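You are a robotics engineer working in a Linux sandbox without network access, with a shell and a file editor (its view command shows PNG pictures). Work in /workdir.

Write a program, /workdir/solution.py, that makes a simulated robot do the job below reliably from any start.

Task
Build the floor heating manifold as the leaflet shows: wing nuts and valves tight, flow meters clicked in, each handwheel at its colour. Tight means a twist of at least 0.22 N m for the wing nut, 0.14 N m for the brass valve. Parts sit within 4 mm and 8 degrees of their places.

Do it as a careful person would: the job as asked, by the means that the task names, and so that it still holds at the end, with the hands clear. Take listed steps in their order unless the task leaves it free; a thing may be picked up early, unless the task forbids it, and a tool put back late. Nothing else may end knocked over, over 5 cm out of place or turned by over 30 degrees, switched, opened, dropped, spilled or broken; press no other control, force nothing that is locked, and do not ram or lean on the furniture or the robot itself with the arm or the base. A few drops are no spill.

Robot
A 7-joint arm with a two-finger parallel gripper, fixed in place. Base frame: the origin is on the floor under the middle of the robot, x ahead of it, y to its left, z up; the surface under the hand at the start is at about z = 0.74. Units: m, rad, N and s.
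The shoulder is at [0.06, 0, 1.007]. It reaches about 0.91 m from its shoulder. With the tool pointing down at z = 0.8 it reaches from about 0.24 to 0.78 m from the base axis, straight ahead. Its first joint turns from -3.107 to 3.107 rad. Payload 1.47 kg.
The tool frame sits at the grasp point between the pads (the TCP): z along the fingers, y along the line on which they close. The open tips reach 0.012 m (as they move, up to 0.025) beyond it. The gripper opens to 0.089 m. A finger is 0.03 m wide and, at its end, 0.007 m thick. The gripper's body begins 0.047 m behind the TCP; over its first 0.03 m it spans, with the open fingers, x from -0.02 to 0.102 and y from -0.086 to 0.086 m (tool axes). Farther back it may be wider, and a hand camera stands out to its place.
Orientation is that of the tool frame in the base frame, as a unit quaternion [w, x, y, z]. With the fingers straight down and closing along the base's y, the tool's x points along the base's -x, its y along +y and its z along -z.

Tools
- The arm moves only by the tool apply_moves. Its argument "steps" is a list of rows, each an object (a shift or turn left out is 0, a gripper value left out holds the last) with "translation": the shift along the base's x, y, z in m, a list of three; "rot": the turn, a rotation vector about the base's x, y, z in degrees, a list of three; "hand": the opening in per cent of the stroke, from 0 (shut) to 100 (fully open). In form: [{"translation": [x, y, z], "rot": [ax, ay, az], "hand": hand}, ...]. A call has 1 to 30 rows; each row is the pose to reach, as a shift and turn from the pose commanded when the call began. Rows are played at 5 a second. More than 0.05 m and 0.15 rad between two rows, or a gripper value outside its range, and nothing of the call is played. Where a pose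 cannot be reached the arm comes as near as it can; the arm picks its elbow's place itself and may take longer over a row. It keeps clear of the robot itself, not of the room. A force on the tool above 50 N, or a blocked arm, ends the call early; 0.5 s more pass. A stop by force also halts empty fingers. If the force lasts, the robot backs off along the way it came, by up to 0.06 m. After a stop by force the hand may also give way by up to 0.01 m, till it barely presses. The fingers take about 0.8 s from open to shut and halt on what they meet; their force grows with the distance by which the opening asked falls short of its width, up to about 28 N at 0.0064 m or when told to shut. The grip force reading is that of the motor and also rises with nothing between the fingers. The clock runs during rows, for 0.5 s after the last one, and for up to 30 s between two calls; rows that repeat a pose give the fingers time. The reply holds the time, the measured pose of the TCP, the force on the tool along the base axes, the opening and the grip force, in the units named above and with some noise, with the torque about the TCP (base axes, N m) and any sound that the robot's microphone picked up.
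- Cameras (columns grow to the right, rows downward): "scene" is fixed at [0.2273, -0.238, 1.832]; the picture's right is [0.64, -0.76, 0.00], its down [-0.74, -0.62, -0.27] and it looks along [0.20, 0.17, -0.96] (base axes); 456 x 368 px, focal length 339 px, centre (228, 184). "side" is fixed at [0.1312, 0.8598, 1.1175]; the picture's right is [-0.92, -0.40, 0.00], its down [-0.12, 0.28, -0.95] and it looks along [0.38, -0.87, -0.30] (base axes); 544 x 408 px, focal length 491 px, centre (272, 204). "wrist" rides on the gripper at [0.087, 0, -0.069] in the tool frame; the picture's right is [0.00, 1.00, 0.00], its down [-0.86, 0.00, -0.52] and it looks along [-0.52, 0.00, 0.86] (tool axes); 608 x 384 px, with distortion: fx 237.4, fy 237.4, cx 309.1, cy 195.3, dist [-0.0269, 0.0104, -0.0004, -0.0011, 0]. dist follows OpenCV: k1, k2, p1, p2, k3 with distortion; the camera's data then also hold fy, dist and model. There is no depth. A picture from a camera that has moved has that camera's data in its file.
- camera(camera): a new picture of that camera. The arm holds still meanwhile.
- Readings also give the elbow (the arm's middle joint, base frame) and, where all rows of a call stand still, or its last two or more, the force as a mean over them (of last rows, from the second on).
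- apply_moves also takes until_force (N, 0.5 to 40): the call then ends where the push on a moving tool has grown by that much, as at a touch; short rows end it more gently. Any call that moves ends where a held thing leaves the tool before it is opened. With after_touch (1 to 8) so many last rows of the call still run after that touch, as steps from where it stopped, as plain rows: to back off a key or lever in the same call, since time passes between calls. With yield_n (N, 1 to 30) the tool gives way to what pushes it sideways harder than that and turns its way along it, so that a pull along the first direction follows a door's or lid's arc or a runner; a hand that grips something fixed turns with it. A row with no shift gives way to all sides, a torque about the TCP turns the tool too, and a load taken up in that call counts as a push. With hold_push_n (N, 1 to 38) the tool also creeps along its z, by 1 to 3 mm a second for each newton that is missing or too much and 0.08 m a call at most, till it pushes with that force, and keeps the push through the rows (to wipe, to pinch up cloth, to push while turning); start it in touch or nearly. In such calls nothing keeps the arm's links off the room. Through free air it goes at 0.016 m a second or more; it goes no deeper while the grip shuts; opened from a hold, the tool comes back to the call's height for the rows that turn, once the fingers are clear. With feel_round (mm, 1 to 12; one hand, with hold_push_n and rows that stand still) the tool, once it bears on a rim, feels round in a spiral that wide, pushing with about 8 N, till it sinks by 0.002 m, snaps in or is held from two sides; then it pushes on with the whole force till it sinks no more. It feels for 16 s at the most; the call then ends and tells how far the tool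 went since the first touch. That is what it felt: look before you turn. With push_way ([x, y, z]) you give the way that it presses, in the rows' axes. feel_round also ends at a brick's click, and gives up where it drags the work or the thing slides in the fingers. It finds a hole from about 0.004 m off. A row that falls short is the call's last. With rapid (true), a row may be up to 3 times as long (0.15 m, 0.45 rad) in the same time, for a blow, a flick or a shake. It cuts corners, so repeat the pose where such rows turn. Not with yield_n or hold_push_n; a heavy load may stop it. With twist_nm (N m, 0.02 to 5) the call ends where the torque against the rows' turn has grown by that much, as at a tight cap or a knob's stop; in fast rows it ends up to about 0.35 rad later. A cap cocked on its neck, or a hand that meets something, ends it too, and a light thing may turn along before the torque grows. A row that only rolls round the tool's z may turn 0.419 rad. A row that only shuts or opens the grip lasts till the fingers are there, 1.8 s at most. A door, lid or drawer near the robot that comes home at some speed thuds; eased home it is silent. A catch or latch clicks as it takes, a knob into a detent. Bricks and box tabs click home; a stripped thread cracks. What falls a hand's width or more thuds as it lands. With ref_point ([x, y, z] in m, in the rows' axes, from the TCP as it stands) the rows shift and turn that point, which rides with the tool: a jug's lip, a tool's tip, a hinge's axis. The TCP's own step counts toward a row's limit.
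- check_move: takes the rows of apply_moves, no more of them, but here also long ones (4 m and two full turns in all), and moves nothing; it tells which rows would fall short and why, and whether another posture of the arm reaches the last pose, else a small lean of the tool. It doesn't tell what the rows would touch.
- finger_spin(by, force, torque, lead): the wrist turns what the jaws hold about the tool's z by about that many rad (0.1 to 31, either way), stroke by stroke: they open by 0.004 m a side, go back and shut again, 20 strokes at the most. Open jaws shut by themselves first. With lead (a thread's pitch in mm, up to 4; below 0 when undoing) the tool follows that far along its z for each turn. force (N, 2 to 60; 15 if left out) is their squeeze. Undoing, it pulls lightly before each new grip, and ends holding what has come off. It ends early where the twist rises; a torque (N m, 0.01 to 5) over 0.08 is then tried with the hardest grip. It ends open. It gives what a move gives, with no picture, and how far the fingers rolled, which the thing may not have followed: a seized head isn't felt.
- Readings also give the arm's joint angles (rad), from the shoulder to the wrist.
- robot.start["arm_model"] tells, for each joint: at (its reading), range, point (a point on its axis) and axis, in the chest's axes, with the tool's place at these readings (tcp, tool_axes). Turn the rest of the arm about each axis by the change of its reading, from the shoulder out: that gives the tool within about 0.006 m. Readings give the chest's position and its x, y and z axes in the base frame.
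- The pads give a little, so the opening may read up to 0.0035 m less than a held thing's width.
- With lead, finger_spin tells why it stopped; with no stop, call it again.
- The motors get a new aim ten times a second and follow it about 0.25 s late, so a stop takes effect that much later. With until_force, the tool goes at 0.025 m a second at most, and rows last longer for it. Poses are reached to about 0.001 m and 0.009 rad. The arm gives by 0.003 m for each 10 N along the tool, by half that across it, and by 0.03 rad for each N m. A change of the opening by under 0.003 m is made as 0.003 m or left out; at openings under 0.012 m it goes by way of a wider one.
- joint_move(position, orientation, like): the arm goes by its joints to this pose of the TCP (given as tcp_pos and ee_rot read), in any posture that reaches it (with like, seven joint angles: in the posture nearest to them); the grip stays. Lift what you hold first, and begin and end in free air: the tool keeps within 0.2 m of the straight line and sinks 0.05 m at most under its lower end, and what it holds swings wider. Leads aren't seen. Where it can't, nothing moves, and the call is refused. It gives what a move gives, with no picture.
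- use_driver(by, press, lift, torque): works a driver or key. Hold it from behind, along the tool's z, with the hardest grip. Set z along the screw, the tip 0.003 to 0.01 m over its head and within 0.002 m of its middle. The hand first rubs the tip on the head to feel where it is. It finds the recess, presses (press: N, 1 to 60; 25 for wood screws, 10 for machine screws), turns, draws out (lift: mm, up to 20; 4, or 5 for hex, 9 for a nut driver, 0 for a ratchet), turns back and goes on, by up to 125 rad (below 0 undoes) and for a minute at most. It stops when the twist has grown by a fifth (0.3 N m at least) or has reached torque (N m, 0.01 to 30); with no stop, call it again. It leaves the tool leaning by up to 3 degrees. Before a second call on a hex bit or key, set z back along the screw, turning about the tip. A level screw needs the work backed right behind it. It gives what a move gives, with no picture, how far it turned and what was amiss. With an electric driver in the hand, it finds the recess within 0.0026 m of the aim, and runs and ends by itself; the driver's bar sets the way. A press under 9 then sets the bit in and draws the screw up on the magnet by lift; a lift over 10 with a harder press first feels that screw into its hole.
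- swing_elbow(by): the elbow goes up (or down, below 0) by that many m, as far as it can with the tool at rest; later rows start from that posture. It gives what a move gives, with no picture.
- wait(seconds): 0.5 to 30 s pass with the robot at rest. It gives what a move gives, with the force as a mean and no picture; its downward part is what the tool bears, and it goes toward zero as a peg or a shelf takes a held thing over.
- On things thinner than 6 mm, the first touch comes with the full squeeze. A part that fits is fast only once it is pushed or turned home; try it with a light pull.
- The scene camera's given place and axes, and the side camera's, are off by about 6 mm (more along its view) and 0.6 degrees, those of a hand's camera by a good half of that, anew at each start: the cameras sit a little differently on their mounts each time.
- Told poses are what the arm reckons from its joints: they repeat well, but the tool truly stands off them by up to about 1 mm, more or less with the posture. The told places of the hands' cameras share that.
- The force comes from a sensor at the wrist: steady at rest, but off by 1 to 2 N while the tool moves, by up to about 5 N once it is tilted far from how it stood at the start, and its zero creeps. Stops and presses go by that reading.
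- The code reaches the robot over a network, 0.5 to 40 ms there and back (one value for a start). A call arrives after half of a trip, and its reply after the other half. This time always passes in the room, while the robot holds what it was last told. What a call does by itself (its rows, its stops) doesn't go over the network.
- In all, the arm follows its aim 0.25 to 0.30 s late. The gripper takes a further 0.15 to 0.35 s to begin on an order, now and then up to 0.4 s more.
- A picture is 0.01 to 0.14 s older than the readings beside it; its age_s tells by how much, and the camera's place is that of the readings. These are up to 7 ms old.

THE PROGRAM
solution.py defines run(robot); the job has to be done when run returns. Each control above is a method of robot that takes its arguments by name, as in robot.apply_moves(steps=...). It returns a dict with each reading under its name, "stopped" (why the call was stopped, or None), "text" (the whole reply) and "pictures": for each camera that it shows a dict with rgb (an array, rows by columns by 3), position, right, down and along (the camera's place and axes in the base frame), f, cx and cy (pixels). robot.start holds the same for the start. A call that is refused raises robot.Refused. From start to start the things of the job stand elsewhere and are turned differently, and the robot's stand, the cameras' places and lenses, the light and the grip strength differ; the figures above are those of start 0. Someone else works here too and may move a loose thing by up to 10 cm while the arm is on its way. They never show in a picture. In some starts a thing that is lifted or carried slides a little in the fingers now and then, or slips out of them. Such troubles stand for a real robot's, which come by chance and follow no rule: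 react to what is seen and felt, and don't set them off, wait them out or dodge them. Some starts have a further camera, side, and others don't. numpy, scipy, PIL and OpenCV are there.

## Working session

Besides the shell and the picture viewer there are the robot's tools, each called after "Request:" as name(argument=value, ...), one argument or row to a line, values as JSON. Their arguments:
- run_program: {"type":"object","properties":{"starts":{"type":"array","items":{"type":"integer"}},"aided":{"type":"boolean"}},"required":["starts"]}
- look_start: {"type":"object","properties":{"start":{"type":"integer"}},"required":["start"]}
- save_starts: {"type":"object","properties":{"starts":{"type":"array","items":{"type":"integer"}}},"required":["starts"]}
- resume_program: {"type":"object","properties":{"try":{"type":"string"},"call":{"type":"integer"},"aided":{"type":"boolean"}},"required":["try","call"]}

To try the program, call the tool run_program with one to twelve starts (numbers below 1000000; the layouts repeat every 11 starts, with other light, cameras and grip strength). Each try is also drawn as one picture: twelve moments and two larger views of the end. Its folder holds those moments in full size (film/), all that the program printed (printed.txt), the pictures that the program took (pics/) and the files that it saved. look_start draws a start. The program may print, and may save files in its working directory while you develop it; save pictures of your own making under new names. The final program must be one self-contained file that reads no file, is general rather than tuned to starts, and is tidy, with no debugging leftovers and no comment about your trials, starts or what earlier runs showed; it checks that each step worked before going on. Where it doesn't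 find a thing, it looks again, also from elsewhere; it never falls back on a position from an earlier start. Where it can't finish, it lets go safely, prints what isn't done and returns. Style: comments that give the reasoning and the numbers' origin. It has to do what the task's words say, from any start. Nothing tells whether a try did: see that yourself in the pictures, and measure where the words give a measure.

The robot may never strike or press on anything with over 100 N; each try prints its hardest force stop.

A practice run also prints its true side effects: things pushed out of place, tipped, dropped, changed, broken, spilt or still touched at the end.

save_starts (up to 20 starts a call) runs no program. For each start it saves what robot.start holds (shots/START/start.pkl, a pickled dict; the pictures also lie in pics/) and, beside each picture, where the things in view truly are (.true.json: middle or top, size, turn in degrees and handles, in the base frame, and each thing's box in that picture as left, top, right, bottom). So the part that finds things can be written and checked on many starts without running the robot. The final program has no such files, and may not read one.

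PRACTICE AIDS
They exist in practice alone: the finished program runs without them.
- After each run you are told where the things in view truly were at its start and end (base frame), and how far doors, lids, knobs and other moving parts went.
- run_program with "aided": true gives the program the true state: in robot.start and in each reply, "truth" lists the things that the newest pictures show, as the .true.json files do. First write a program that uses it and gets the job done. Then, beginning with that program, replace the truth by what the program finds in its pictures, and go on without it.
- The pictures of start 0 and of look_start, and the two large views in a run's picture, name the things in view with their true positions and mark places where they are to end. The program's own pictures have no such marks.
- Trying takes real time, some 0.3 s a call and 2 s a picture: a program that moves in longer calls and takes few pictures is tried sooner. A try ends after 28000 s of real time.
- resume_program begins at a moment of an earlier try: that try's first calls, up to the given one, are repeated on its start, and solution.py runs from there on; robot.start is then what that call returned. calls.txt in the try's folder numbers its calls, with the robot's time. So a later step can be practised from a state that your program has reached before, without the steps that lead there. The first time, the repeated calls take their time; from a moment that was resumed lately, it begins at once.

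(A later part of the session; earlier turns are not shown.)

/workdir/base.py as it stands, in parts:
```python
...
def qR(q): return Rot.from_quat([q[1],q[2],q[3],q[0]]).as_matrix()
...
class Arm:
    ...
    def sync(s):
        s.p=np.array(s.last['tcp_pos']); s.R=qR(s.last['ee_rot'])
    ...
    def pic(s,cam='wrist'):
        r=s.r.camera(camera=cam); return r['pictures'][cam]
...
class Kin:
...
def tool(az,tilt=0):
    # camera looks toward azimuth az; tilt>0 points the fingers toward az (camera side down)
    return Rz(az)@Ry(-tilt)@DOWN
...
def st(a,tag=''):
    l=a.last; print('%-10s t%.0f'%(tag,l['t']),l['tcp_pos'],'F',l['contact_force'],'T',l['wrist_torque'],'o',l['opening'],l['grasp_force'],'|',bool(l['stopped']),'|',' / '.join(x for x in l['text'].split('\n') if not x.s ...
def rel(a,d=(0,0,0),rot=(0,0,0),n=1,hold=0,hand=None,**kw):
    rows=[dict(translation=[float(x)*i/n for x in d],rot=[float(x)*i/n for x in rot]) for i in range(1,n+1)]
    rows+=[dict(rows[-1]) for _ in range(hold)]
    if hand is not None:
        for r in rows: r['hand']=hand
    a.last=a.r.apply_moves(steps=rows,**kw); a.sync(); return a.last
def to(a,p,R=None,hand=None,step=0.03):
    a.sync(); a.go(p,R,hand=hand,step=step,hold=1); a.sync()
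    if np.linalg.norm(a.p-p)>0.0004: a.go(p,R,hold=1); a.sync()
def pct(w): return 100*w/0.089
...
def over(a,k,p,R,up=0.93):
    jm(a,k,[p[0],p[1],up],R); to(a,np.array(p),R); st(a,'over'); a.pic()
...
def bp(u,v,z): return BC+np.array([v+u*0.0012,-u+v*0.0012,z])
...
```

View /workdir/v/a.png

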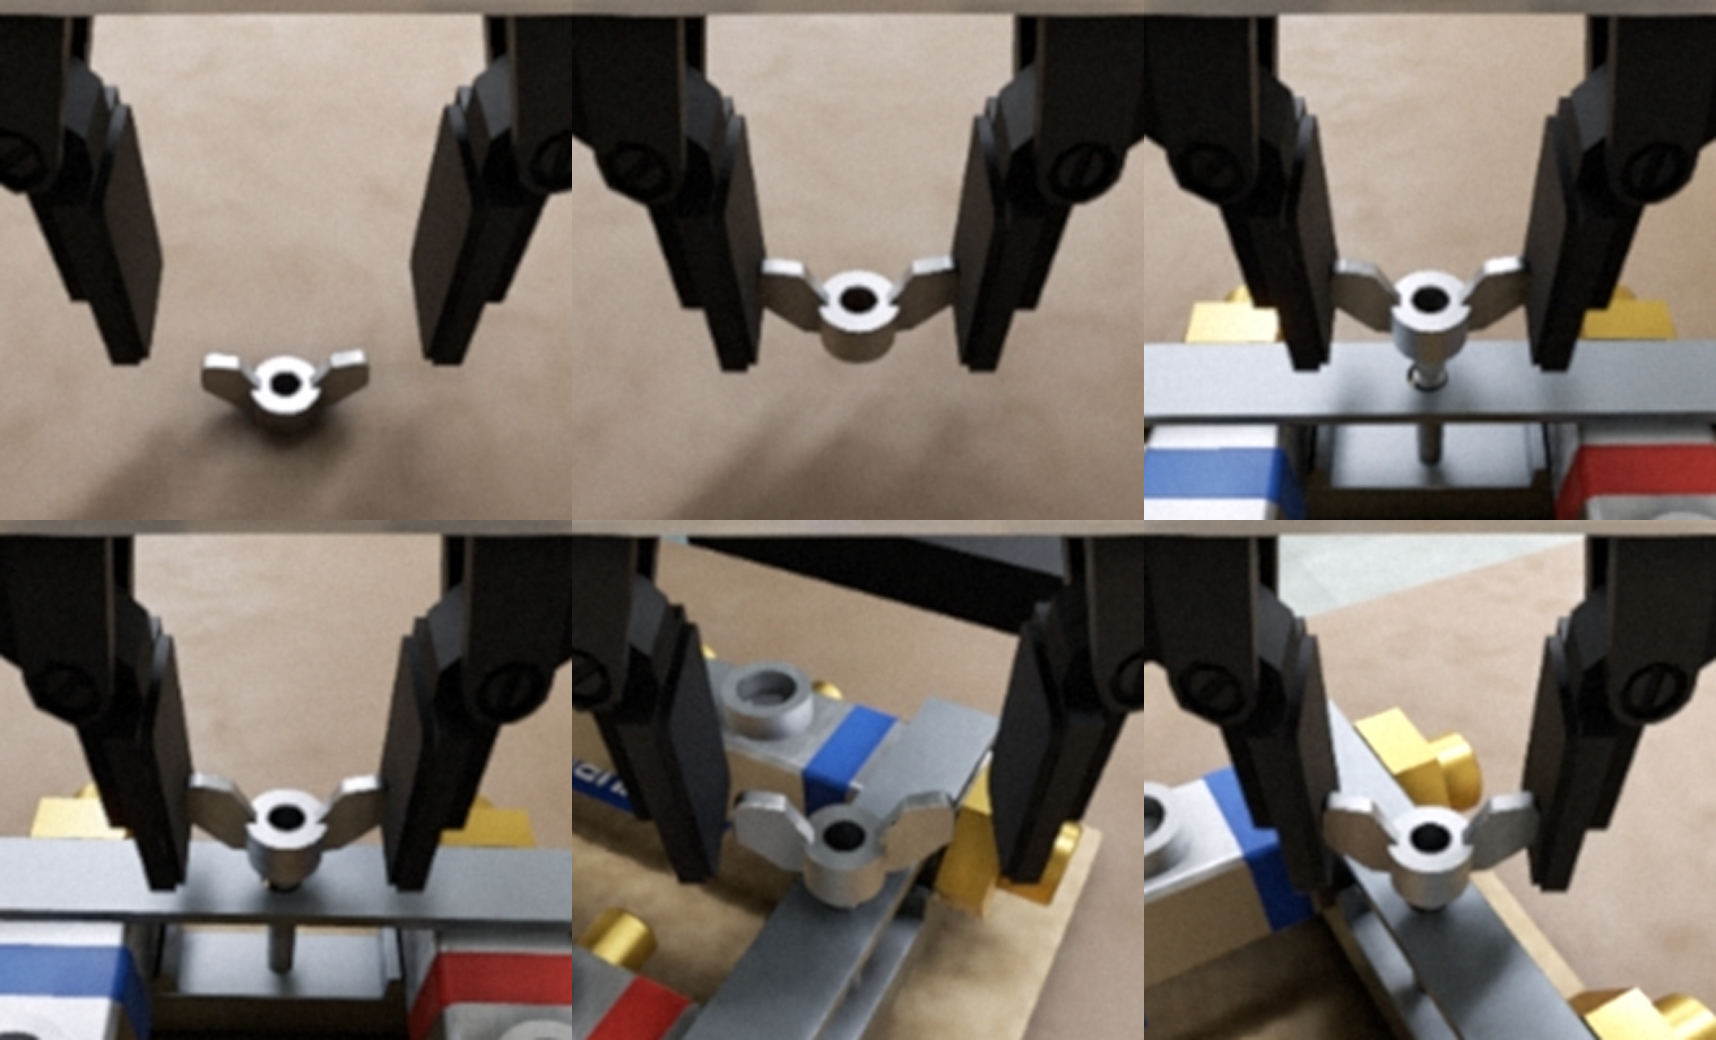

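```bash
cd /workdir; cat base.py > solution.py; cat >> solution.py <<'EOF'
def run(robot):
    a=Arm(robot);k=Kin(robot.start)
    R=tool(0*D); c=bp(-0.125,0,0.822+0.0306+0.004)
    over(a,k,c,R); print(a.last['joint angles'])
    for dx in (5,3,2.2,1.5,0.8,0):
        to(a,c+[dx*1e-3,0,0],R)
        rel(a,(0,0,-0.012),n=10,until_force=3); st(a,'down%.1f'%dx)
        rel(a,(0,0,-0.0015),n=1,hold=3); st(a,'press')
        if dx==0: break
        rel(a,(0,0,0.007),n=4,until_force=6); st(a,'up')
    rel(a,(0,0,0.001),n=1,hold=2); st(a,'relax')
    rel(a,(0,0,-0.0006),rot=(0,0,-180),n=8,twist_nm=0.15); st(a,'turn');print(a.last['joint angles'])
    rel(a,(0,0,0.004),n=4,until_force=4); st(a,'pull');print(a.last['joint angles'])
    rel(a,hand=pct(0.056)); rel(a,(0,0,-0.001));rel(a,hand=0); st(a,'regrip')
    for i in range(3):
        a.last=robot.finger_spin(by=18.85,force=15,torque=0.3,lead=1.25); st(a,'spin'); print(a.last['joint angles'],[t for t in a.last['truth'] if 'nut' in t['name']][-1:]); a.pic()
        if a.last['stopped']: break
    a.sync(); rel(a,(0,0,0.04),n=2)
EOF
```

```text
(no output)
```

Request:
resume_program(
  try="007_start0",
  call=105,
  aided=true,
)

```text
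start 0: the program ran to its end; ended at 371 s after 45 calls; force stops 1, the hardest at 50 N; side effects: hm nut2 is still touched; picture: runs/008_start0/film.png
truly, at the start (base frame, m): blue return bar middle [0.506, 0.29, 0.762], turned 3.0 degrees; red supply bar middle [0.475, 0.394, 0.762], turned -7.0 degrees; clamp strap middle [0.284, 0.1, 0.747], turned -15.0 degrees; clamp strap middle [0.265, -0.299, 0.747], turned -165.0 degrees; yellow handwheel middle [0.432, -0.374, 0.751], turned -159.0 degrees; green handwheel middle [0.344, -0.171, 0.751], turned -70.0 degrees; orange handwheel middle [0.364, -0.453, 0.751], turned -133.0 degrees; purple handwheel middle [0.418, -0.239, 0.751], turned 17.0 degrees; wing nut middle [0.331, -0.078, 0.748], turned -165.0 degrees; wing nut middle [0.347, -0.299, 0.748], turned -7.0 degrees; brass valve middle [0.462, -0.194, 0.751], turned 147.0 degrees; flow meter middle [0.641, -0.147, 0.752], turned -41.0 degrees; brass valve middle [0.5, -0.257, 0.768], turned -90.0 degrees; flow meter middle [0.56, -0.257, 0.777], turned -90.0 degrees; brass valve middle [0.5, -0.311, 0.768], turned -90.0 degrees; flow meter middle [0.74, -0.225, 0.752], turned -7.0 degrees
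truly, at the end (base frame, m): blue return bar middle [0.419, 0.047, 0.794], turned -90.0 degrees; red supply bar middle [0.522, 0.047, 0.794], turned -90.0 degrees; clamp strap middle [0.475, 0.165, 0.807], turned 90.0 degrees; clamp strap middle [0.476, -0.086, 0.807], turned -90.0 degrees; yellow handwheel middle [0.432, -0.374, 0.751], turned -159.0 degrees; green handwheel middle [0.344, -0.171, 0.751], turned -70.0 degrees; orange handwheel middle [0.364, -0.453, 0.751], turned -133.0 degrees; purple handwheel middle [0.418, -0.239, 0.751], turned 17.0 degrees; wing nut middle [0.331, -0.078, 0.748], turned -165.0 degrees; wing nut middle [0.475, 0.165, 0.825], turned -132.0 degrees; brass valve middle [0.462, -0.194, 0.751], turned 147.0 degrees; flow meter middle [0.641, -0.147, 0.752], turned -41.0 degrees; brass valve middle [0.5, -0.257, 0.768], turned -90.0 degrees; flow meter middle [0.56, -0.257, 0.777], turned -90.0 degrees; brass valve middle [0.5, -0.311, 0.768], turned -90.0 degrees; flow meter middle [0.74, -0.225, 0.752], turned -7.0 degrees
 o 0.0417 28.1 | False | mean force: [-0.6, -0.12, 2.5]
up         t173 [0.4761, 0.1647, 0.8594] F [-0.1, 0.2, -0.1] T [-0.02, -0.03, 0.0] o 0.0417 27.6 | False | 
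down0.8    t176 [0.4756, 0.1653, 0.8536] F [-0.2, 0.2, 0.5] T [-0.02, -0.06, 0.0] o 0.0417 28.1 | True | 
press      t178 [0.4757, 0.1653, 0.8536] F [-0.8, -0.1, 2.8] T [-0.02, -0.05, 0.0] o 0.0417 28.1 | False | mean force: [-0.92, -0.05, 2.76]
up         t179 [0.4755, 0.1653, 0.8587] F [-0.3, 0.3, -0.1] T [-0.04, -0.05, 0.01] o 0.0417 28.0 | False | 
down0.0    t182 [0.475, 0.1649, 0.8535] F [-0.4, 0.0, 0.8] T [0.01, -0.04, 0.01] o 0.0417 28.3 | True | 
press      t184 [0.4752, 0.165, 0.8535] F [-0.3, -0.1, 2.9] T [0.02, -0.05, 0.01] o 0.0417 27.8 | False | mean force: [-0.39, 0.03, 2.79]
relax      t185 [0.4752, 0.165, 0.8535] F [-0.2, 0.1, 2.9] T [-0.01, -0.04, 0.01] o 0.0417 28.3 | False | mean force: [-0.21, 0.07, 2.9]
turn       t188 [0.4748, 0.1654, 0.8526] F [-0.5, 0.2, 0.3] T [-0.01, -0.05, 0.02] o 0.0411 25.5 | False | 
[0.45, 0.087, -0.07, 2.297, 0.005, 0.756, 0.38]
pull       t189 [0.4748, 0.1654, 0.8526] F [-0.5, 0.0, 0.0] T [-0.03, -0.03, -0.02] o 0.0411 26.1 | True | 
[0.449, 0.087, -0.068, 2.297, 0.005, 0.756, 0.379]
regrip     t193 [0.4747, 0.1653, 0.8514] F [-0.2, 0.1, 0.3] T [-0.03, -0.04, 0.01] o 0.0411 27.8 | False | mean force: [-0.31, 0.22, 0.26]
spin       t260 [0.4738, 0.1652, 0.8486] F [-0.3, -0.3, 0.0] T [0.06, -0.04, 0.0] o 0.0609 0.0 | False | mean force: [-0.38, -0.15, 0.04] / fingers rolled: 17.977 / strokes: 7
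[0.375, 0.093, 0.005, 2.302, -0.003, 0.744, 2.653] [{'name': 'wing nut', 'centre': [0.475, 0.165, 0.828], 'size': [0.042, 0.016, 0.021], 'yaw': 155.0, 'tilt': 0, 'foot_top_z': [0.818, 0.839]}]
spin       t325 [0.4737, 0.1641, 0.8458] F [-0.6, -0.2, -0.1] T [0.03, -0.09, 0.01] o 0.0609 0.1 | False | mean force: [-0.61, -0.04, -0.1] / fingers rolled: 15.708 / strokes: 6
[0.346, 0.099, 0.038, 2.302, -0.03, 0.742, 2.679] [{'name': 'wing nut', 'centre': [0.475, 0.165, 0.825], 'size': [0.042, 0.016, 0.021], 'yaw': -21.0, 'tilt': 0, 'foot_top_z': [0.814, 0.836]}]
spin       t370 [0.4739, 0.1653, 0.8417] F [-0.6, -0.6, -0.1] T [0.03, -0.09, 0.02] o 0.0147 27.7 | True | mean force: [-0.42, -0.45, -0.05] / fingers rolled: 3.578 / strokes: 4 / stopped: the grip shut on nothing
[0.347, 0.108, 0.037, 2.304, -0.023, 0.731, 2.702] [{'name': 'wing nut', 'centre': [0.475, 0.165, 0.825], 'size': [0.042, 0.016, 0.021], 'yaw': -151.0, 'tilt': 0, 'foot_top_z': [0.814, 0.835]}]
```

```bash
cd /workdir; grep -v '^jm\|^\[' runs/008_start0/printed.txt | cut -c1-200 | head -13; tail -22 runs/008_start0/calls.txt | tr '\n' ';'; P=runs/008_start0/pics; python3 -c "
import cv2,glob,numpy as np
f=sorted(glob.glob('$P/*wrist.png'))[-3:]; print(f)
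ims=[cv2.resize(cv2.imread(x)[::-1,::-1][20:220,190:410],None,fx=2,fy=2,interpolation=cv2.INTER_CUBIC) for x in f]
cv2.imwrite('v/a.png',np.hstack(ims[:3]))"
```

```text
over       t148 [0.4736, 0.1647, 0.8575] F [-0.4, 0.2, 0.1] T [-0.03, -0.06, 0.01] o 0.0417 27.4 | False | 
down5.0    t152 [0.4789, 0.1647, 0.8536] F [-0.3, 0.2, 0.8] T [-0.01, -0.04, 0.0] o 0.0417 27.7 | True | 
press      t153 [0.4791, 0.1647, 0.8536] F [-0.4, 0.0, 2.9] T [-0.01, 0.0, 0.01] o 0.0417 27.8 | False | mean force: [-0.59, -0.16, 2.84]
up         t154 [0.4792, 0.1653, 0.8593] F [-0.1, 0.2, 0.6] T [-0.02, -0.03, 0.0] o 0.0417 27.7 | False | 
down3.0    t158 [0.4778, 0.1647, 0.8538] F [-0.2, 0.1, 0.8] T [0.0, -0.03, 0.0] o 0.0417 27.8 | True | 
press      t160 [0.4779, 0.1647, 0.8538] F [-0.5, -0.1, 2.8] T [-0.02, 0.0, 0.0] o 0.0417 27.6 | False | mean force: [-0.58, -0.07, 2.74]
up         t161 [0.4778, 0.1647, 0.8597] F [-0.5, 0.0, -0.1] T [-0.01, -0.08, 0.0] o 0.0417 27.9 | False | 
down2.2    t164 [0.4773, 0.1655, 0.8535] F [-0.3, 0.0, 0.7] T [0.01, -0.05, 0.02] o 0.0417 27.8 | True | 
press      t166 [0.4774, 0.1655, 0.8535] F [-0.5, -0.2, 2.8] T [0.01, -0.01, 0.01] o 0.0417 27.9 | False | mean force: [-0.7, -0.18, 2.76]
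up         t167 [0.4771, 0.1652, 0.8594] F [-0.1, 0.1, 0.0] T [-0.01, -0.03, 0.0] o 0.0417 27.6 | False | 
down1.5    t170 [0.4761, 0.1645, 0.8538] F [-0.2, 0.1, 0.6] T [-0.02, -0.03, 0.01] o 0.0417 28.1 | True | 
press      t171 [0.4762, 0.1646, 0.8538] F [-0.5, -0.1, 2.5] T [0.0, -0.04, 0.01] o 0.0417 28.1 | False | mean force: [-0.6, -0.12, 2.5]
up         t173 [0.4761, 0.1647, 0.8594] F [-0.1, 0.2, -0.1] T [-0.02, -0.03, 0.0] o 0.0417 27.6 | False | 
129 173.6 s apply_moves;130 174.6 s apply_moves;131 176.2 s apply_moves;132 177.6 s apply_moves;133 179.0 s apply_moves;134 180.0 s apply_moves;135 181.0 s apply_moves;136 182.4 s apply_moves;137 183.8 s apply_moves;138 185.0 s apply_moves;139 187.6 s apply_moves;140 188.8 s apply_moves;141 190.0 s apply_moves;142 190.8 s apply_moves;143 192.7 s apply_moves;144 260.2 s finger_spin;145 260.2 s camera;146 325.3 s finger_spin;147 325.4 s camera;148 370.2 s finger_spin;149 370.3 s camera;150 371.3 s apply_moves;['runs/008_start0/pics/177_wrist.png', 'runs/008_start0/pics/180_wrist.png', 'runs/008_start0/pics/183_wrist.png']
```

View /workdir/v/a.png

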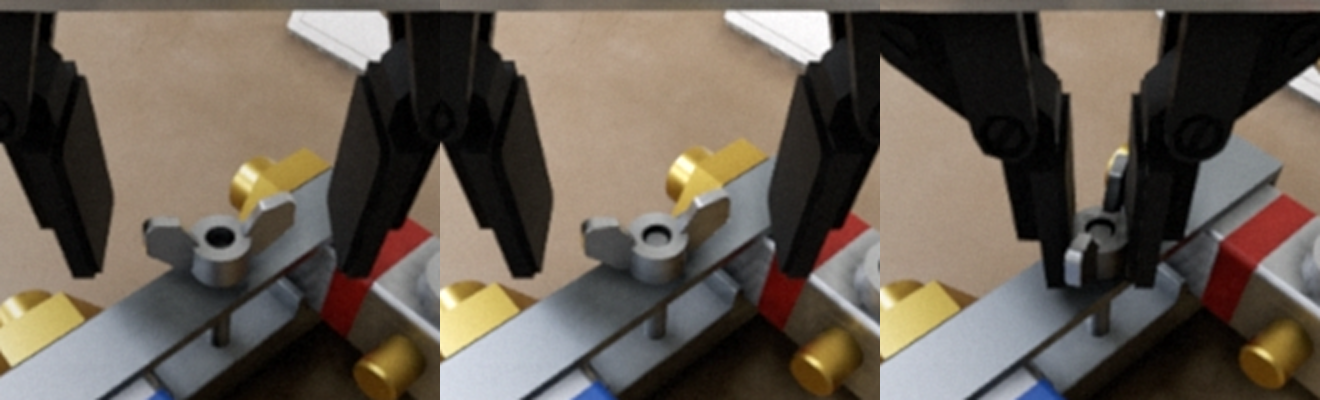

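```bash
cd /workdir; cat base.py > solution.py; cat >> solution.py <<'EOF'
def yaw(a): R=qR(a.last['ee_rot']); return np.degrees(np.arctan2(-R[1,0],-R[0,0]))
def back(a,ang,w,n,shut=0):
    rows=[dict(hand=pct(w))]+[dict(rot=[0,0,ang*i/n]) for i in range(1,n+1)]+[dict(rot=[0,0,ang],hand=shut)]
    a.last=a.r.apply_moves(steps=rows); a.sync()
def run(robot):
    a=Arm(robot);k=Kin.__new__(Kin)
    def s(tag): l=a.last; print(tag,'t%.1f'%l['t'],l['tcp_pos'],'yaw%.1f'%yaw(a),'F',l['contact_force'],'Tz',l['wrist_torque'][2],l['opening'],l['grasp_force'],bool(l['stopped']),[(t['centre'][2],t['yaw']) for t in l['truth'] if 'nut' in t['name']][-1:],[x for x in l['text'].split('\n') if 'heard' in x])
    for i in range(15):
        back(a,180,0.052,8); s('grip')
        rel(a,(0,0,-0.000625),rot=(0,0,-180),n=8,twist_nm=0.07); s('turn')
        if a.last['stopped']: break
    a.pic(); s('pic')
    for i in range(8):
        rel(a,rot=(0,0,-4),n=1,hold=2); s('tip')
    a.pic(); s('pic')
    rel(a,hand=pct(0.052)); rel(a,rot=(0,0,90),n=5); rel(a,hand=0); s('hub');a.pic()
    for i in range(22):
        rel(a,rot=(0,0,-5),n=1,hold=2); s('hub')
    a.pic(); s('pic')
    rel(a,hand=pct(0.052)); rel(a,(0,0,0.04),n=2)
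EOF
```

```text
(no output)
```

Request:
resume_program(
  try="008_start0",
  call=143,
  aided=true,
)

```text
start 0: the program ran to its end; ended at 298 s after 55 calls; force stops 0; side effects: none; picture: runs/009_start0/film.png
truly, at the start (base frame, m): blue return bar middle [0.506, 0.29, 0.762], turned 3.0 degrees; red supply bar middle [0.475, 0.394, 0.762], turned -7.0 degrees; clamp strap middle [0.284, 0.1, 0.747], turned -15.0 degrees; clamp strap middle [0.265, -0.299, 0.747], turned -165.0 degrees; yellow handwheel middle [0.432, -0.374, 0.751], turned -159.0 degrees; green handwheel middle [0.344, -0.171, 0.751], turned -70.0 degrees; orange handwheel middle [0.364, -0.453, 0.751], turned -133.0 degrees; purple handwheel middle [0.418, -0.239, 0.751], turned 17.0 degrees; wing nut middle [0.331, -0.078, 0.748], turned -165.0 degrees; wing nut middle [0.347, -0.299, 0.748], turned -7.0 degrees; brass valve middle [0.462, -0.194, 0.751], turned 147.0 degrees; flow meter middle [0.641, -0.147, 0.752], turned -41.0 degrees; brass valve middle [0.5, -0.257, 0.768], turned -90.0 degrees; flow meter middle [0.56, -0.257, 0.777], turned -90.0 degrees; brass valve middle [0.5, -0.311, 0.768], turned -90.0 degrees; flow meter middle [0.74, -0.225, 0.752], turned -7.0 degrees
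truly, at the end (base frame, m): blue return bar middle [0.419, 0.047, 0.794], turned -90.0 degrees; red supply bar middle [0.522, 0.047, 0.794], turned -90.0 degrees; clamp strap middle [0.475, 0.165, 0.807], turned 90.0 degrees; clamp strap middle [0.476, -0.086, 0.807], turned -90.0 degrees; yellow handwheel middle [0.432, -0.374, 0.751], turned -159.0 degrees; green handwheel middle [0.344, -0.171, 0.751], turned -70.0 degrees; orange handwheel middle [0.364, -0.453, 0.751], turned -133.0 degrees; purple handwheel middle [0.418, -0.239, 0.751], turned 17.0 degrees; wing nut middle [0.331, -0.078, 0.748], turned -165.0 degrees; wing nut middle [0.475, 0.165, 0.827], turned 33.0 degrees; brass valve middle [0.462, -0.194, 0.751], turned 147.0 degrees; flow meter middle [0.641, -0.147, 0.752], turned -41.0 degrees; brass valve middle [0.5, -0.257, 0.768], turned -90.0 degrees; flow meter middle [0.56, -0.257, 0.777], turned -90.0 degrees; brass valve middle [0.5, -0.311, 0.768], turned -90.0 degrees; flow meter middle [0.74, -0.225, 0.752], turned -7.0 degrees
 [-0.2, -0.4, -0.1] Tz 0.01 0.0153 28.2 False [(0.827, 132.0)] []
hub t271.8 [0.4739, 0.165, 0.8471] yaw-65.7 F [-0.6, -0.4, -0.1] Tz 0.01 0.0153 28.0 False [(0.827, 127.0)] []
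hub t272.9 [0.4739, 0.165, 0.8471] yaw-70.8 F [-0.4, -0.1, -0.1] Tz 0.0 0.0153 28.1 False [(0.827, 122.0)] []
hub t274.1 [0.4739, 0.165, 0.8471] yaw-75.5 F [-0.4, 0.0, 0.2] Tz 0.03 0.0153 28.1 False [(0.827, 118.0)] []
hub t275.3 [0.4739, 0.1649, 0.847] yaw-80.5 F [-0.4, -0.3, 0.1] Tz 0.01 0.0153 27.6 False [(0.827, 114.0)] []
hub t276.5 [0.4739, 0.1648, 0.847] yaw-85.8 F [-0.2, -0.3, -0.1] Tz 0.0 0.0147 27.5 False [(0.827, 112.0)] []
hub t277.7 [0.4738, 0.1648, 0.847] yaw-90.5 F [-0.6, -0.2, 0.2] Tz 0.02 0.0147 27.9 False [(0.827, 108.0)] []
hub t278.9 [0.4738, 0.1648, 0.847] yaw-95.7 F [-0.7, -0.4, 0.1] Tz 0.02 0.0147 27.4 False [(0.827, 102.0)] []
hub t280.1 [0.4738, 0.1648, 0.847] yaw-100.6 F [-0.5, -0.3, 0.1] Tz 0.02 0.0147 28.1 False [(0.827, 98.0)] []
hub t281.3 [0.4739, 0.1651, 0.8466] yaw-105.7 F [-0.6, -0.1, 0.1] Tz 0.03 0.0147 27.8 False [(0.827, 93.0)] []
hub t282.5 [0.4739, 0.1651, 0.8465] yaw-110.6 F [-0.2, 0.3, -0.1] Tz -0.01 0.0147 27.8 False [(0.827, 88.0)] []
hub t283.7 [0.4739, 0.1651, 0.8465] yaw-115.4 F [-0.8, 0.3, 0.0] Tz 0.01 0.0147 27.9 False [(0.827, 83.0)] []
hub t284.9 [0.4738, 0.1651, 0.8465] yaw-120.5 F [-0.6, 0.3, 0.1] Tz 0.03 0.0147 27.7 False [(0.827, 78.0)] []
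hub t286.1 [0.4738, 0.1651, 0.8465] yaw-125.6 F [-0.3, -0.2, -0.1] Tz 0.02 0.0147 28.1 False [(0.827, 73.0)] []
hub t287.3 [0.4738, 0.1652, 0.8465] yaw-130.7 F [-0.5, -0.2, -0.1] Tz 0.02 0.0147 28.1 False [(0.827, 68.0)] []
hub t288.5 [0.4737, 0.1652, 0.8465] yaw-135.7 F [-0.9, 0.1, 0.0] Tz 0.01 0.0147 28.0 False [(0.827, 63.0)] []
hub t289.6 [0.4737, 0.1652, 0.8464] yaw-140.7 F [-0.7, -0.2, -0.1] Tz 0.01 0.0147 27.8 False [(0.827, 58.0)] []
hub t290.8 [0.4738, 0.1652, 0.8465] yaw-145.4 F [-0.4, -0.1, -0.1] Tz 0.02 0.0147 27.2 False [(0.827, 53.0)] []
hub t292.0 [0.4738, 0.1652, 0.8464] yaw-150.7 F [-0.4, 0.2, -0.1] Tz 0.01 0.0147 27.7 False [(0.827, 48.0)] []
hub t293.2 [0.4737, 0.1652, 0.8464] yaw-155.6 F [-0.2, 0.1, 0.3] Tz 0.0 0.0147 28.3 False [(0.827, 43.0)] []
hub t294.4 [0.4737, 0.1652, 0.8464] yaw-160.7 F [-0.5, 0.1, -0.1] Tz 0.01 0.0147 27.8 False [(0.827, 38.0)] []
hub t295.6 [0.4737, 0.1653, 0.8464] yaw-165.5 F [-0.5, -0.2, 0.2] Tz 0.02 0.0147 27.9 False [(0.827, 33.0)] []
pic t295.6 [0.4737, 0.1653, 0.8464] yaw-165.5 F [-0.5, -0.2, 0.2] Tz 0.02 0.0147 27.9 False [(0.827, 33.0)] []
```

```bash
cd /workdir; ls; ls runs; cat runs/009_start0/printed.txt | cut -c1-220 | head -80
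```

```text
base.py
cal0.py
cal1.py
geo.py
mont.py
pics
rect.py
runs
shots
solution.py
start0
v
002_start3
003_start0
004_start0
005_start0
006_start0
007_start0
008_start0
009_start0
grip t196.5 [0.4746, 0.1653, 0.8515] yaw0.1 F [-0.2, 0.4, 0.2] Tz -0.01 0.0411 27.8 False [(0.832, 103.0)] []
turn t200.3 [0.4735, 0.1655, 0.8507] yaw-179.9 F [-3.9, -0.2, 1.3] Tz 0.03 0.0411 27.1 False [(0.831, -77.0)] []
grip t205.1 [0.4744, 0.1654, 0.851] yaw0.1 F [-0.5, 0.4, 0.4] Tz 0.0 0.0411 28.0 False [(0.831, -77.0)] []
turn t208.1 [0.4735, 0.1653, 0.8503] yaw179.7 F [-4.2, -0.3, 1.1] Tz 0.04 0.0411 27.4 False [(0.831, 103.0)] []
grip t212.4 [0.4748, 0.1655, 0.8506] yaw0.2 F [-0.5, 0.0, 0.0] Tz 0.0 0.0411 27.7 False [(0.831, 103.0)] []
turn t216.0 [0.4733, 0.1654, 0.85] yaw179.8 F [-3.8, -0.8, 0.4] Tz 0.04 0.0411 27.6 False [(0.83, -77.0)] []
grip t220.5 [0.4749, 0.1653, 0.85] yaw0.1 F [-0.2, 0.3, 0.1] Tz 0.01 0.0411 28.2 False [(0.83, -77.0)] []
turn t223.9 [0.4734, 0.1653, 0.8495] yaw-180.0 F [-3.7, -0.4, 1.3] Tz 0.04 0.0411 27.8 False [(0.829, 103.0)] []
grip t228.7 [0.4745, 0.1654, 0.8494] yaw0.1 F [-0.5, 0.3, 0.0] Tz 0.0 0.0411 27.4 False [(0.829, 103.0)] []
turn t232.1 [0.4737, 0.1654, 0.8489] yaw-180.0 F [-3.9, -0.2, 1.0] Tz 0.04 0.0411 28.0 False [(0.829, -77.0)] []
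grip t236.4 [0.4749, 0.1654, 0.8487] yaw-0.1 F [-0.3, -0.1, 0.1] Tz 0.0 0.0411 27.8 False [(0.829, -77.0)] []
turn t239.9 [0.4732, 0.1651, 0.8482] yaw179.7 F [-3.7, -1.2, 1.7] Tz 0.05 0.0411 28.0 False [(0.828, 103.0)] []
grip t244.7 [0.4747, 0.1655, 0.8485] yaw0.1 F [-1.1, 0.0, 2.7] Tz 0.02 0.0417 27.6 False [(0.828, 103.0)] []
turn t248.1 [0.4734, 0.1654, 0.8477] yaw-179.7 F [-4.2, -0.2, 4.5] Tz 0.03 0.0411 27.5 False [(0.827, -77.0)] []
grip t253.2 [0.4744, 0.1653, 0.8472] yaw0.2 F [-0.4, -0.1, 0.1] Tz 0.0 0.0411 27.6 False [(0.827, -77.0)] []
turn t255.5 [0.4739, 0.1649, 0.8469] yaw-113.5 F [-0.7, 0.1, 0.3] Tz 0.01 0.0411 27.4 True [(0.827, 169.0)] []
pic t255.5 [0.4739, 0.1649, 0.8469] yaw-113.5 F [-0.7, 0.1, 0.3] Tz 0.01 0.0411 27.4 True [(0.827, 169.0)] []
tip t256.8 [0.4738, 0.1649, 0.8469] yaw-117.7 F [-0.5, 0.2, 0.2] Tz 0.01 0.0411 27.0 False [(0.827, 165.0)] []
tip t257.9 [0.4738, 0.1649, 0.8469] yaw-121.7 F [-0.4, -0.2, 0.1] Tz 0.01 0.0411 28.3 False [(0.827, 161.0)] []
tip t259.1 [0.4738, 0.1649, 0.8469] yaw-125.7 F [-0.2, -0.4, -0.2] Tz 0.02 0.0411 27.5 False [(0.827, 157.0)] []
tip t260.3 [0.4738, 0.165, 0.8469] yaw-129.8 F [-0.3, -0.4, 0.2] Tz 0.03 0.0411 27.1 False [(0.827, 153.0)] []
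tip t261.5 [0.4737, 0.165, 0.8469] yaw-133.8 F [-0.4, -0.2, 0.0] Tz -0.03 0.0411 27.3 False [(0.827, 149.0)] []
tip t262.7 [0.4737, 0.165, 0.8469] yaw-137.8 F [-0.6, 0.0, 0.1] Tz 0.01 0.0411 27.6 False [(0.827, 145.0)] []
tip t263.9 [0.4737, 0.165, 0.8468] yaw-141.5 F [-0.6, 0.3, 0.1] Tz 0.02 0.0411 27.4 False [(0.827, 141.0)] []
tip t265.1 [0.4737, 0.1651, 0.8468] yaw-145.4 F [-0.6, 0.1, 0.0] Tz 0.02 0.0411 27.6 False [(0.827, 137.0)] []
pic t265.1 [0.4737, 0.1651, 0.8468] yaw-145.4 F [-0.6, 0.1, 0.0] Tz 0.02 0.0411 27.6 False [(0.827, 137.0)] []
hub t269.3 [0.474, 0.165, 0.8471] yaw-55.5 F [-0.2, 0.0, 0.1] Tz 0.01 0.0153 28.2 False [(0.827, 137.0)] []
hub t270.6 [0.4739, 0.165, 0.8471] yaw-60.7 F [-0.2, -0.4, -0.1] Tz 0.01 0.0153 28.2 False [(0.827, 132.0)] []
hub t271.8 [0.4739, 0.165, 0.8471] yaw-65.7 F [-0.6, -0.4, -0.1] Tz 0.01 0.0153 28.0 False [(0.827, 127.0)] []
hub t272.9 [0.4739, 0.165, 0.8471] yaw-70.8 F [-0.4, -0.1, -0.1] Tz 0.0 0.0153 28.1 False [(0.827, 122.0)] []
hub t274.1 [0.4739, 0.165, 0.8471] yaw-75.5 F [-0.4, 0.0, 0.2] Tz 0.03 0.0153 28.1 False [(0.827, 118.0)] []
hub t275.3 [0.4739, 0.1649, 0.847] yaw-80.5 F [-0.4, -0.3, 0.1] Tz 0.01 0.0153 27.6 False [(0.827, 114.0)] []
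hub t276.5 [0.4739, 0.1648, 0.847] yaw-85.8 F [-0.2, -0.3, -0.1] Tz 0.0 0.0147 27.5 False [(0.827, 112.0)] []
hub t277.7 [0.4738, 0.1648, 0.847] yaw-90.5 F [-0.6, -0.2, 0.2] Tz 0.02 0.0147 27.9 False [(0.827, 108.0)] []
hub t278.9 [0.4738, 0.1648, 0.847] yaw-95.7 F [-0.7, -0.4, 0.1] Tz 0.02 0.0147 27.4 False [(0.827, 102.0)] []
hub t280.1 [0.4738, 0.1648, 0.847] yaw-100.6 F [-0.5, -0.3, 0.1] Tz 0.02 0.0147 28.1 False [(0.827, 98.0)] []
hub t281.3 [0.4739, 0.1651, 0.8466] yaw-105.7 F [-0.6, -0.1, 0.1] Tz 0.03 0.0147 27.8 False [(0.827, 93.0)] []
hub t282.5 [0.4739, 0.1651, 0.8465] yaw-110.6 F [-0.2, 0.3, -0.1] Tz -0.01 0.0147 27.8 False [(0.827, 88.0)] []
hub t283.7 [0.4739, 0.1651, 0.8465] yaw-115.4 F [-0.8, 0.3, 0.0] Tz 0.01 0.0147 27.9 False [(0.827, 83.0)] []
hub t284.9 [0.4738, 0.1651, 0.8465] yaw-120.5 F [-0.6, 0.3, 0.1] Tz 0.03 0.0147 27.7 False [(0.827, 78.0)] []
hub t286.1 [0.4738, 0.1651, 0.8465] yaw-125.6 F [-0.3, -0.2, -0.1] Tz 0.02 0.0147 28.1 False [(0.827, 73.0)] []
hub t287.3 [0.4738, 0.1652, 0.8465] yaw-130.7 F [-0.5, -0.2, -0.1] Tz 0.02 0.0147 28.1 False [(0.827, 68.0)] []
hub t288.5 [0.4737, 0.1652, 0.8465] yaw-135.7 F [-0.9, 0.1, 0.0] Tz 0.01 0.0147 28.0 False [(0.827, 63.0)] []
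hub t289.6 [0.4737, 0.1652, 0.8464] yaw-140.7 F [-0.7, -0.2, -0.1] Tz 0.01 0.0147 27.8 False [(0.827, 58.0)] []
hub t290.8 [0.4738, 0.1652, 0.8465] yaw-145.4 F [-0.4, -0.1, -0.1] Tz 0.02 0.0147 27.2 False [(0.827, 53.0)] []
hub t292.0 [0.4738, 0.1652, 0.8464] yaw-150.7 F [-0.4, 0.2, -0.1] Tz 0.01 0.0147 27.7 False [(0.827, 48.0)] []
hub t293.2 [0.4737, 0.1652, 0.8464] yaw-155.6 F [-0.2, 0.1, 0.3] Tz 0.0 0.0147 28.3 False [(0.827, 43.0)] []
hub t294.4 [0.4737, 0.1652, 0.8464] yaw-160.7 F [-0.5, 0.1, -0.1] Tz 0.01 0.0147 27.8 False [(0.827, 38.0)] []
hub t295.6 [0.4737, 0.1653, 0.8464] yaw-165.5 F [-0.5, -0.2, 0.2] Tz 0.02 0.0147 27.9 False [(0.827, 33.0)] []
pic t295.6 [0.4737, 0.1653, 0.8464] yaw-165.5 F [-0.5, -0.2, 0.2] Tz 0.02 0.0147 27.9 False [(0.827, 33.0)] []
```

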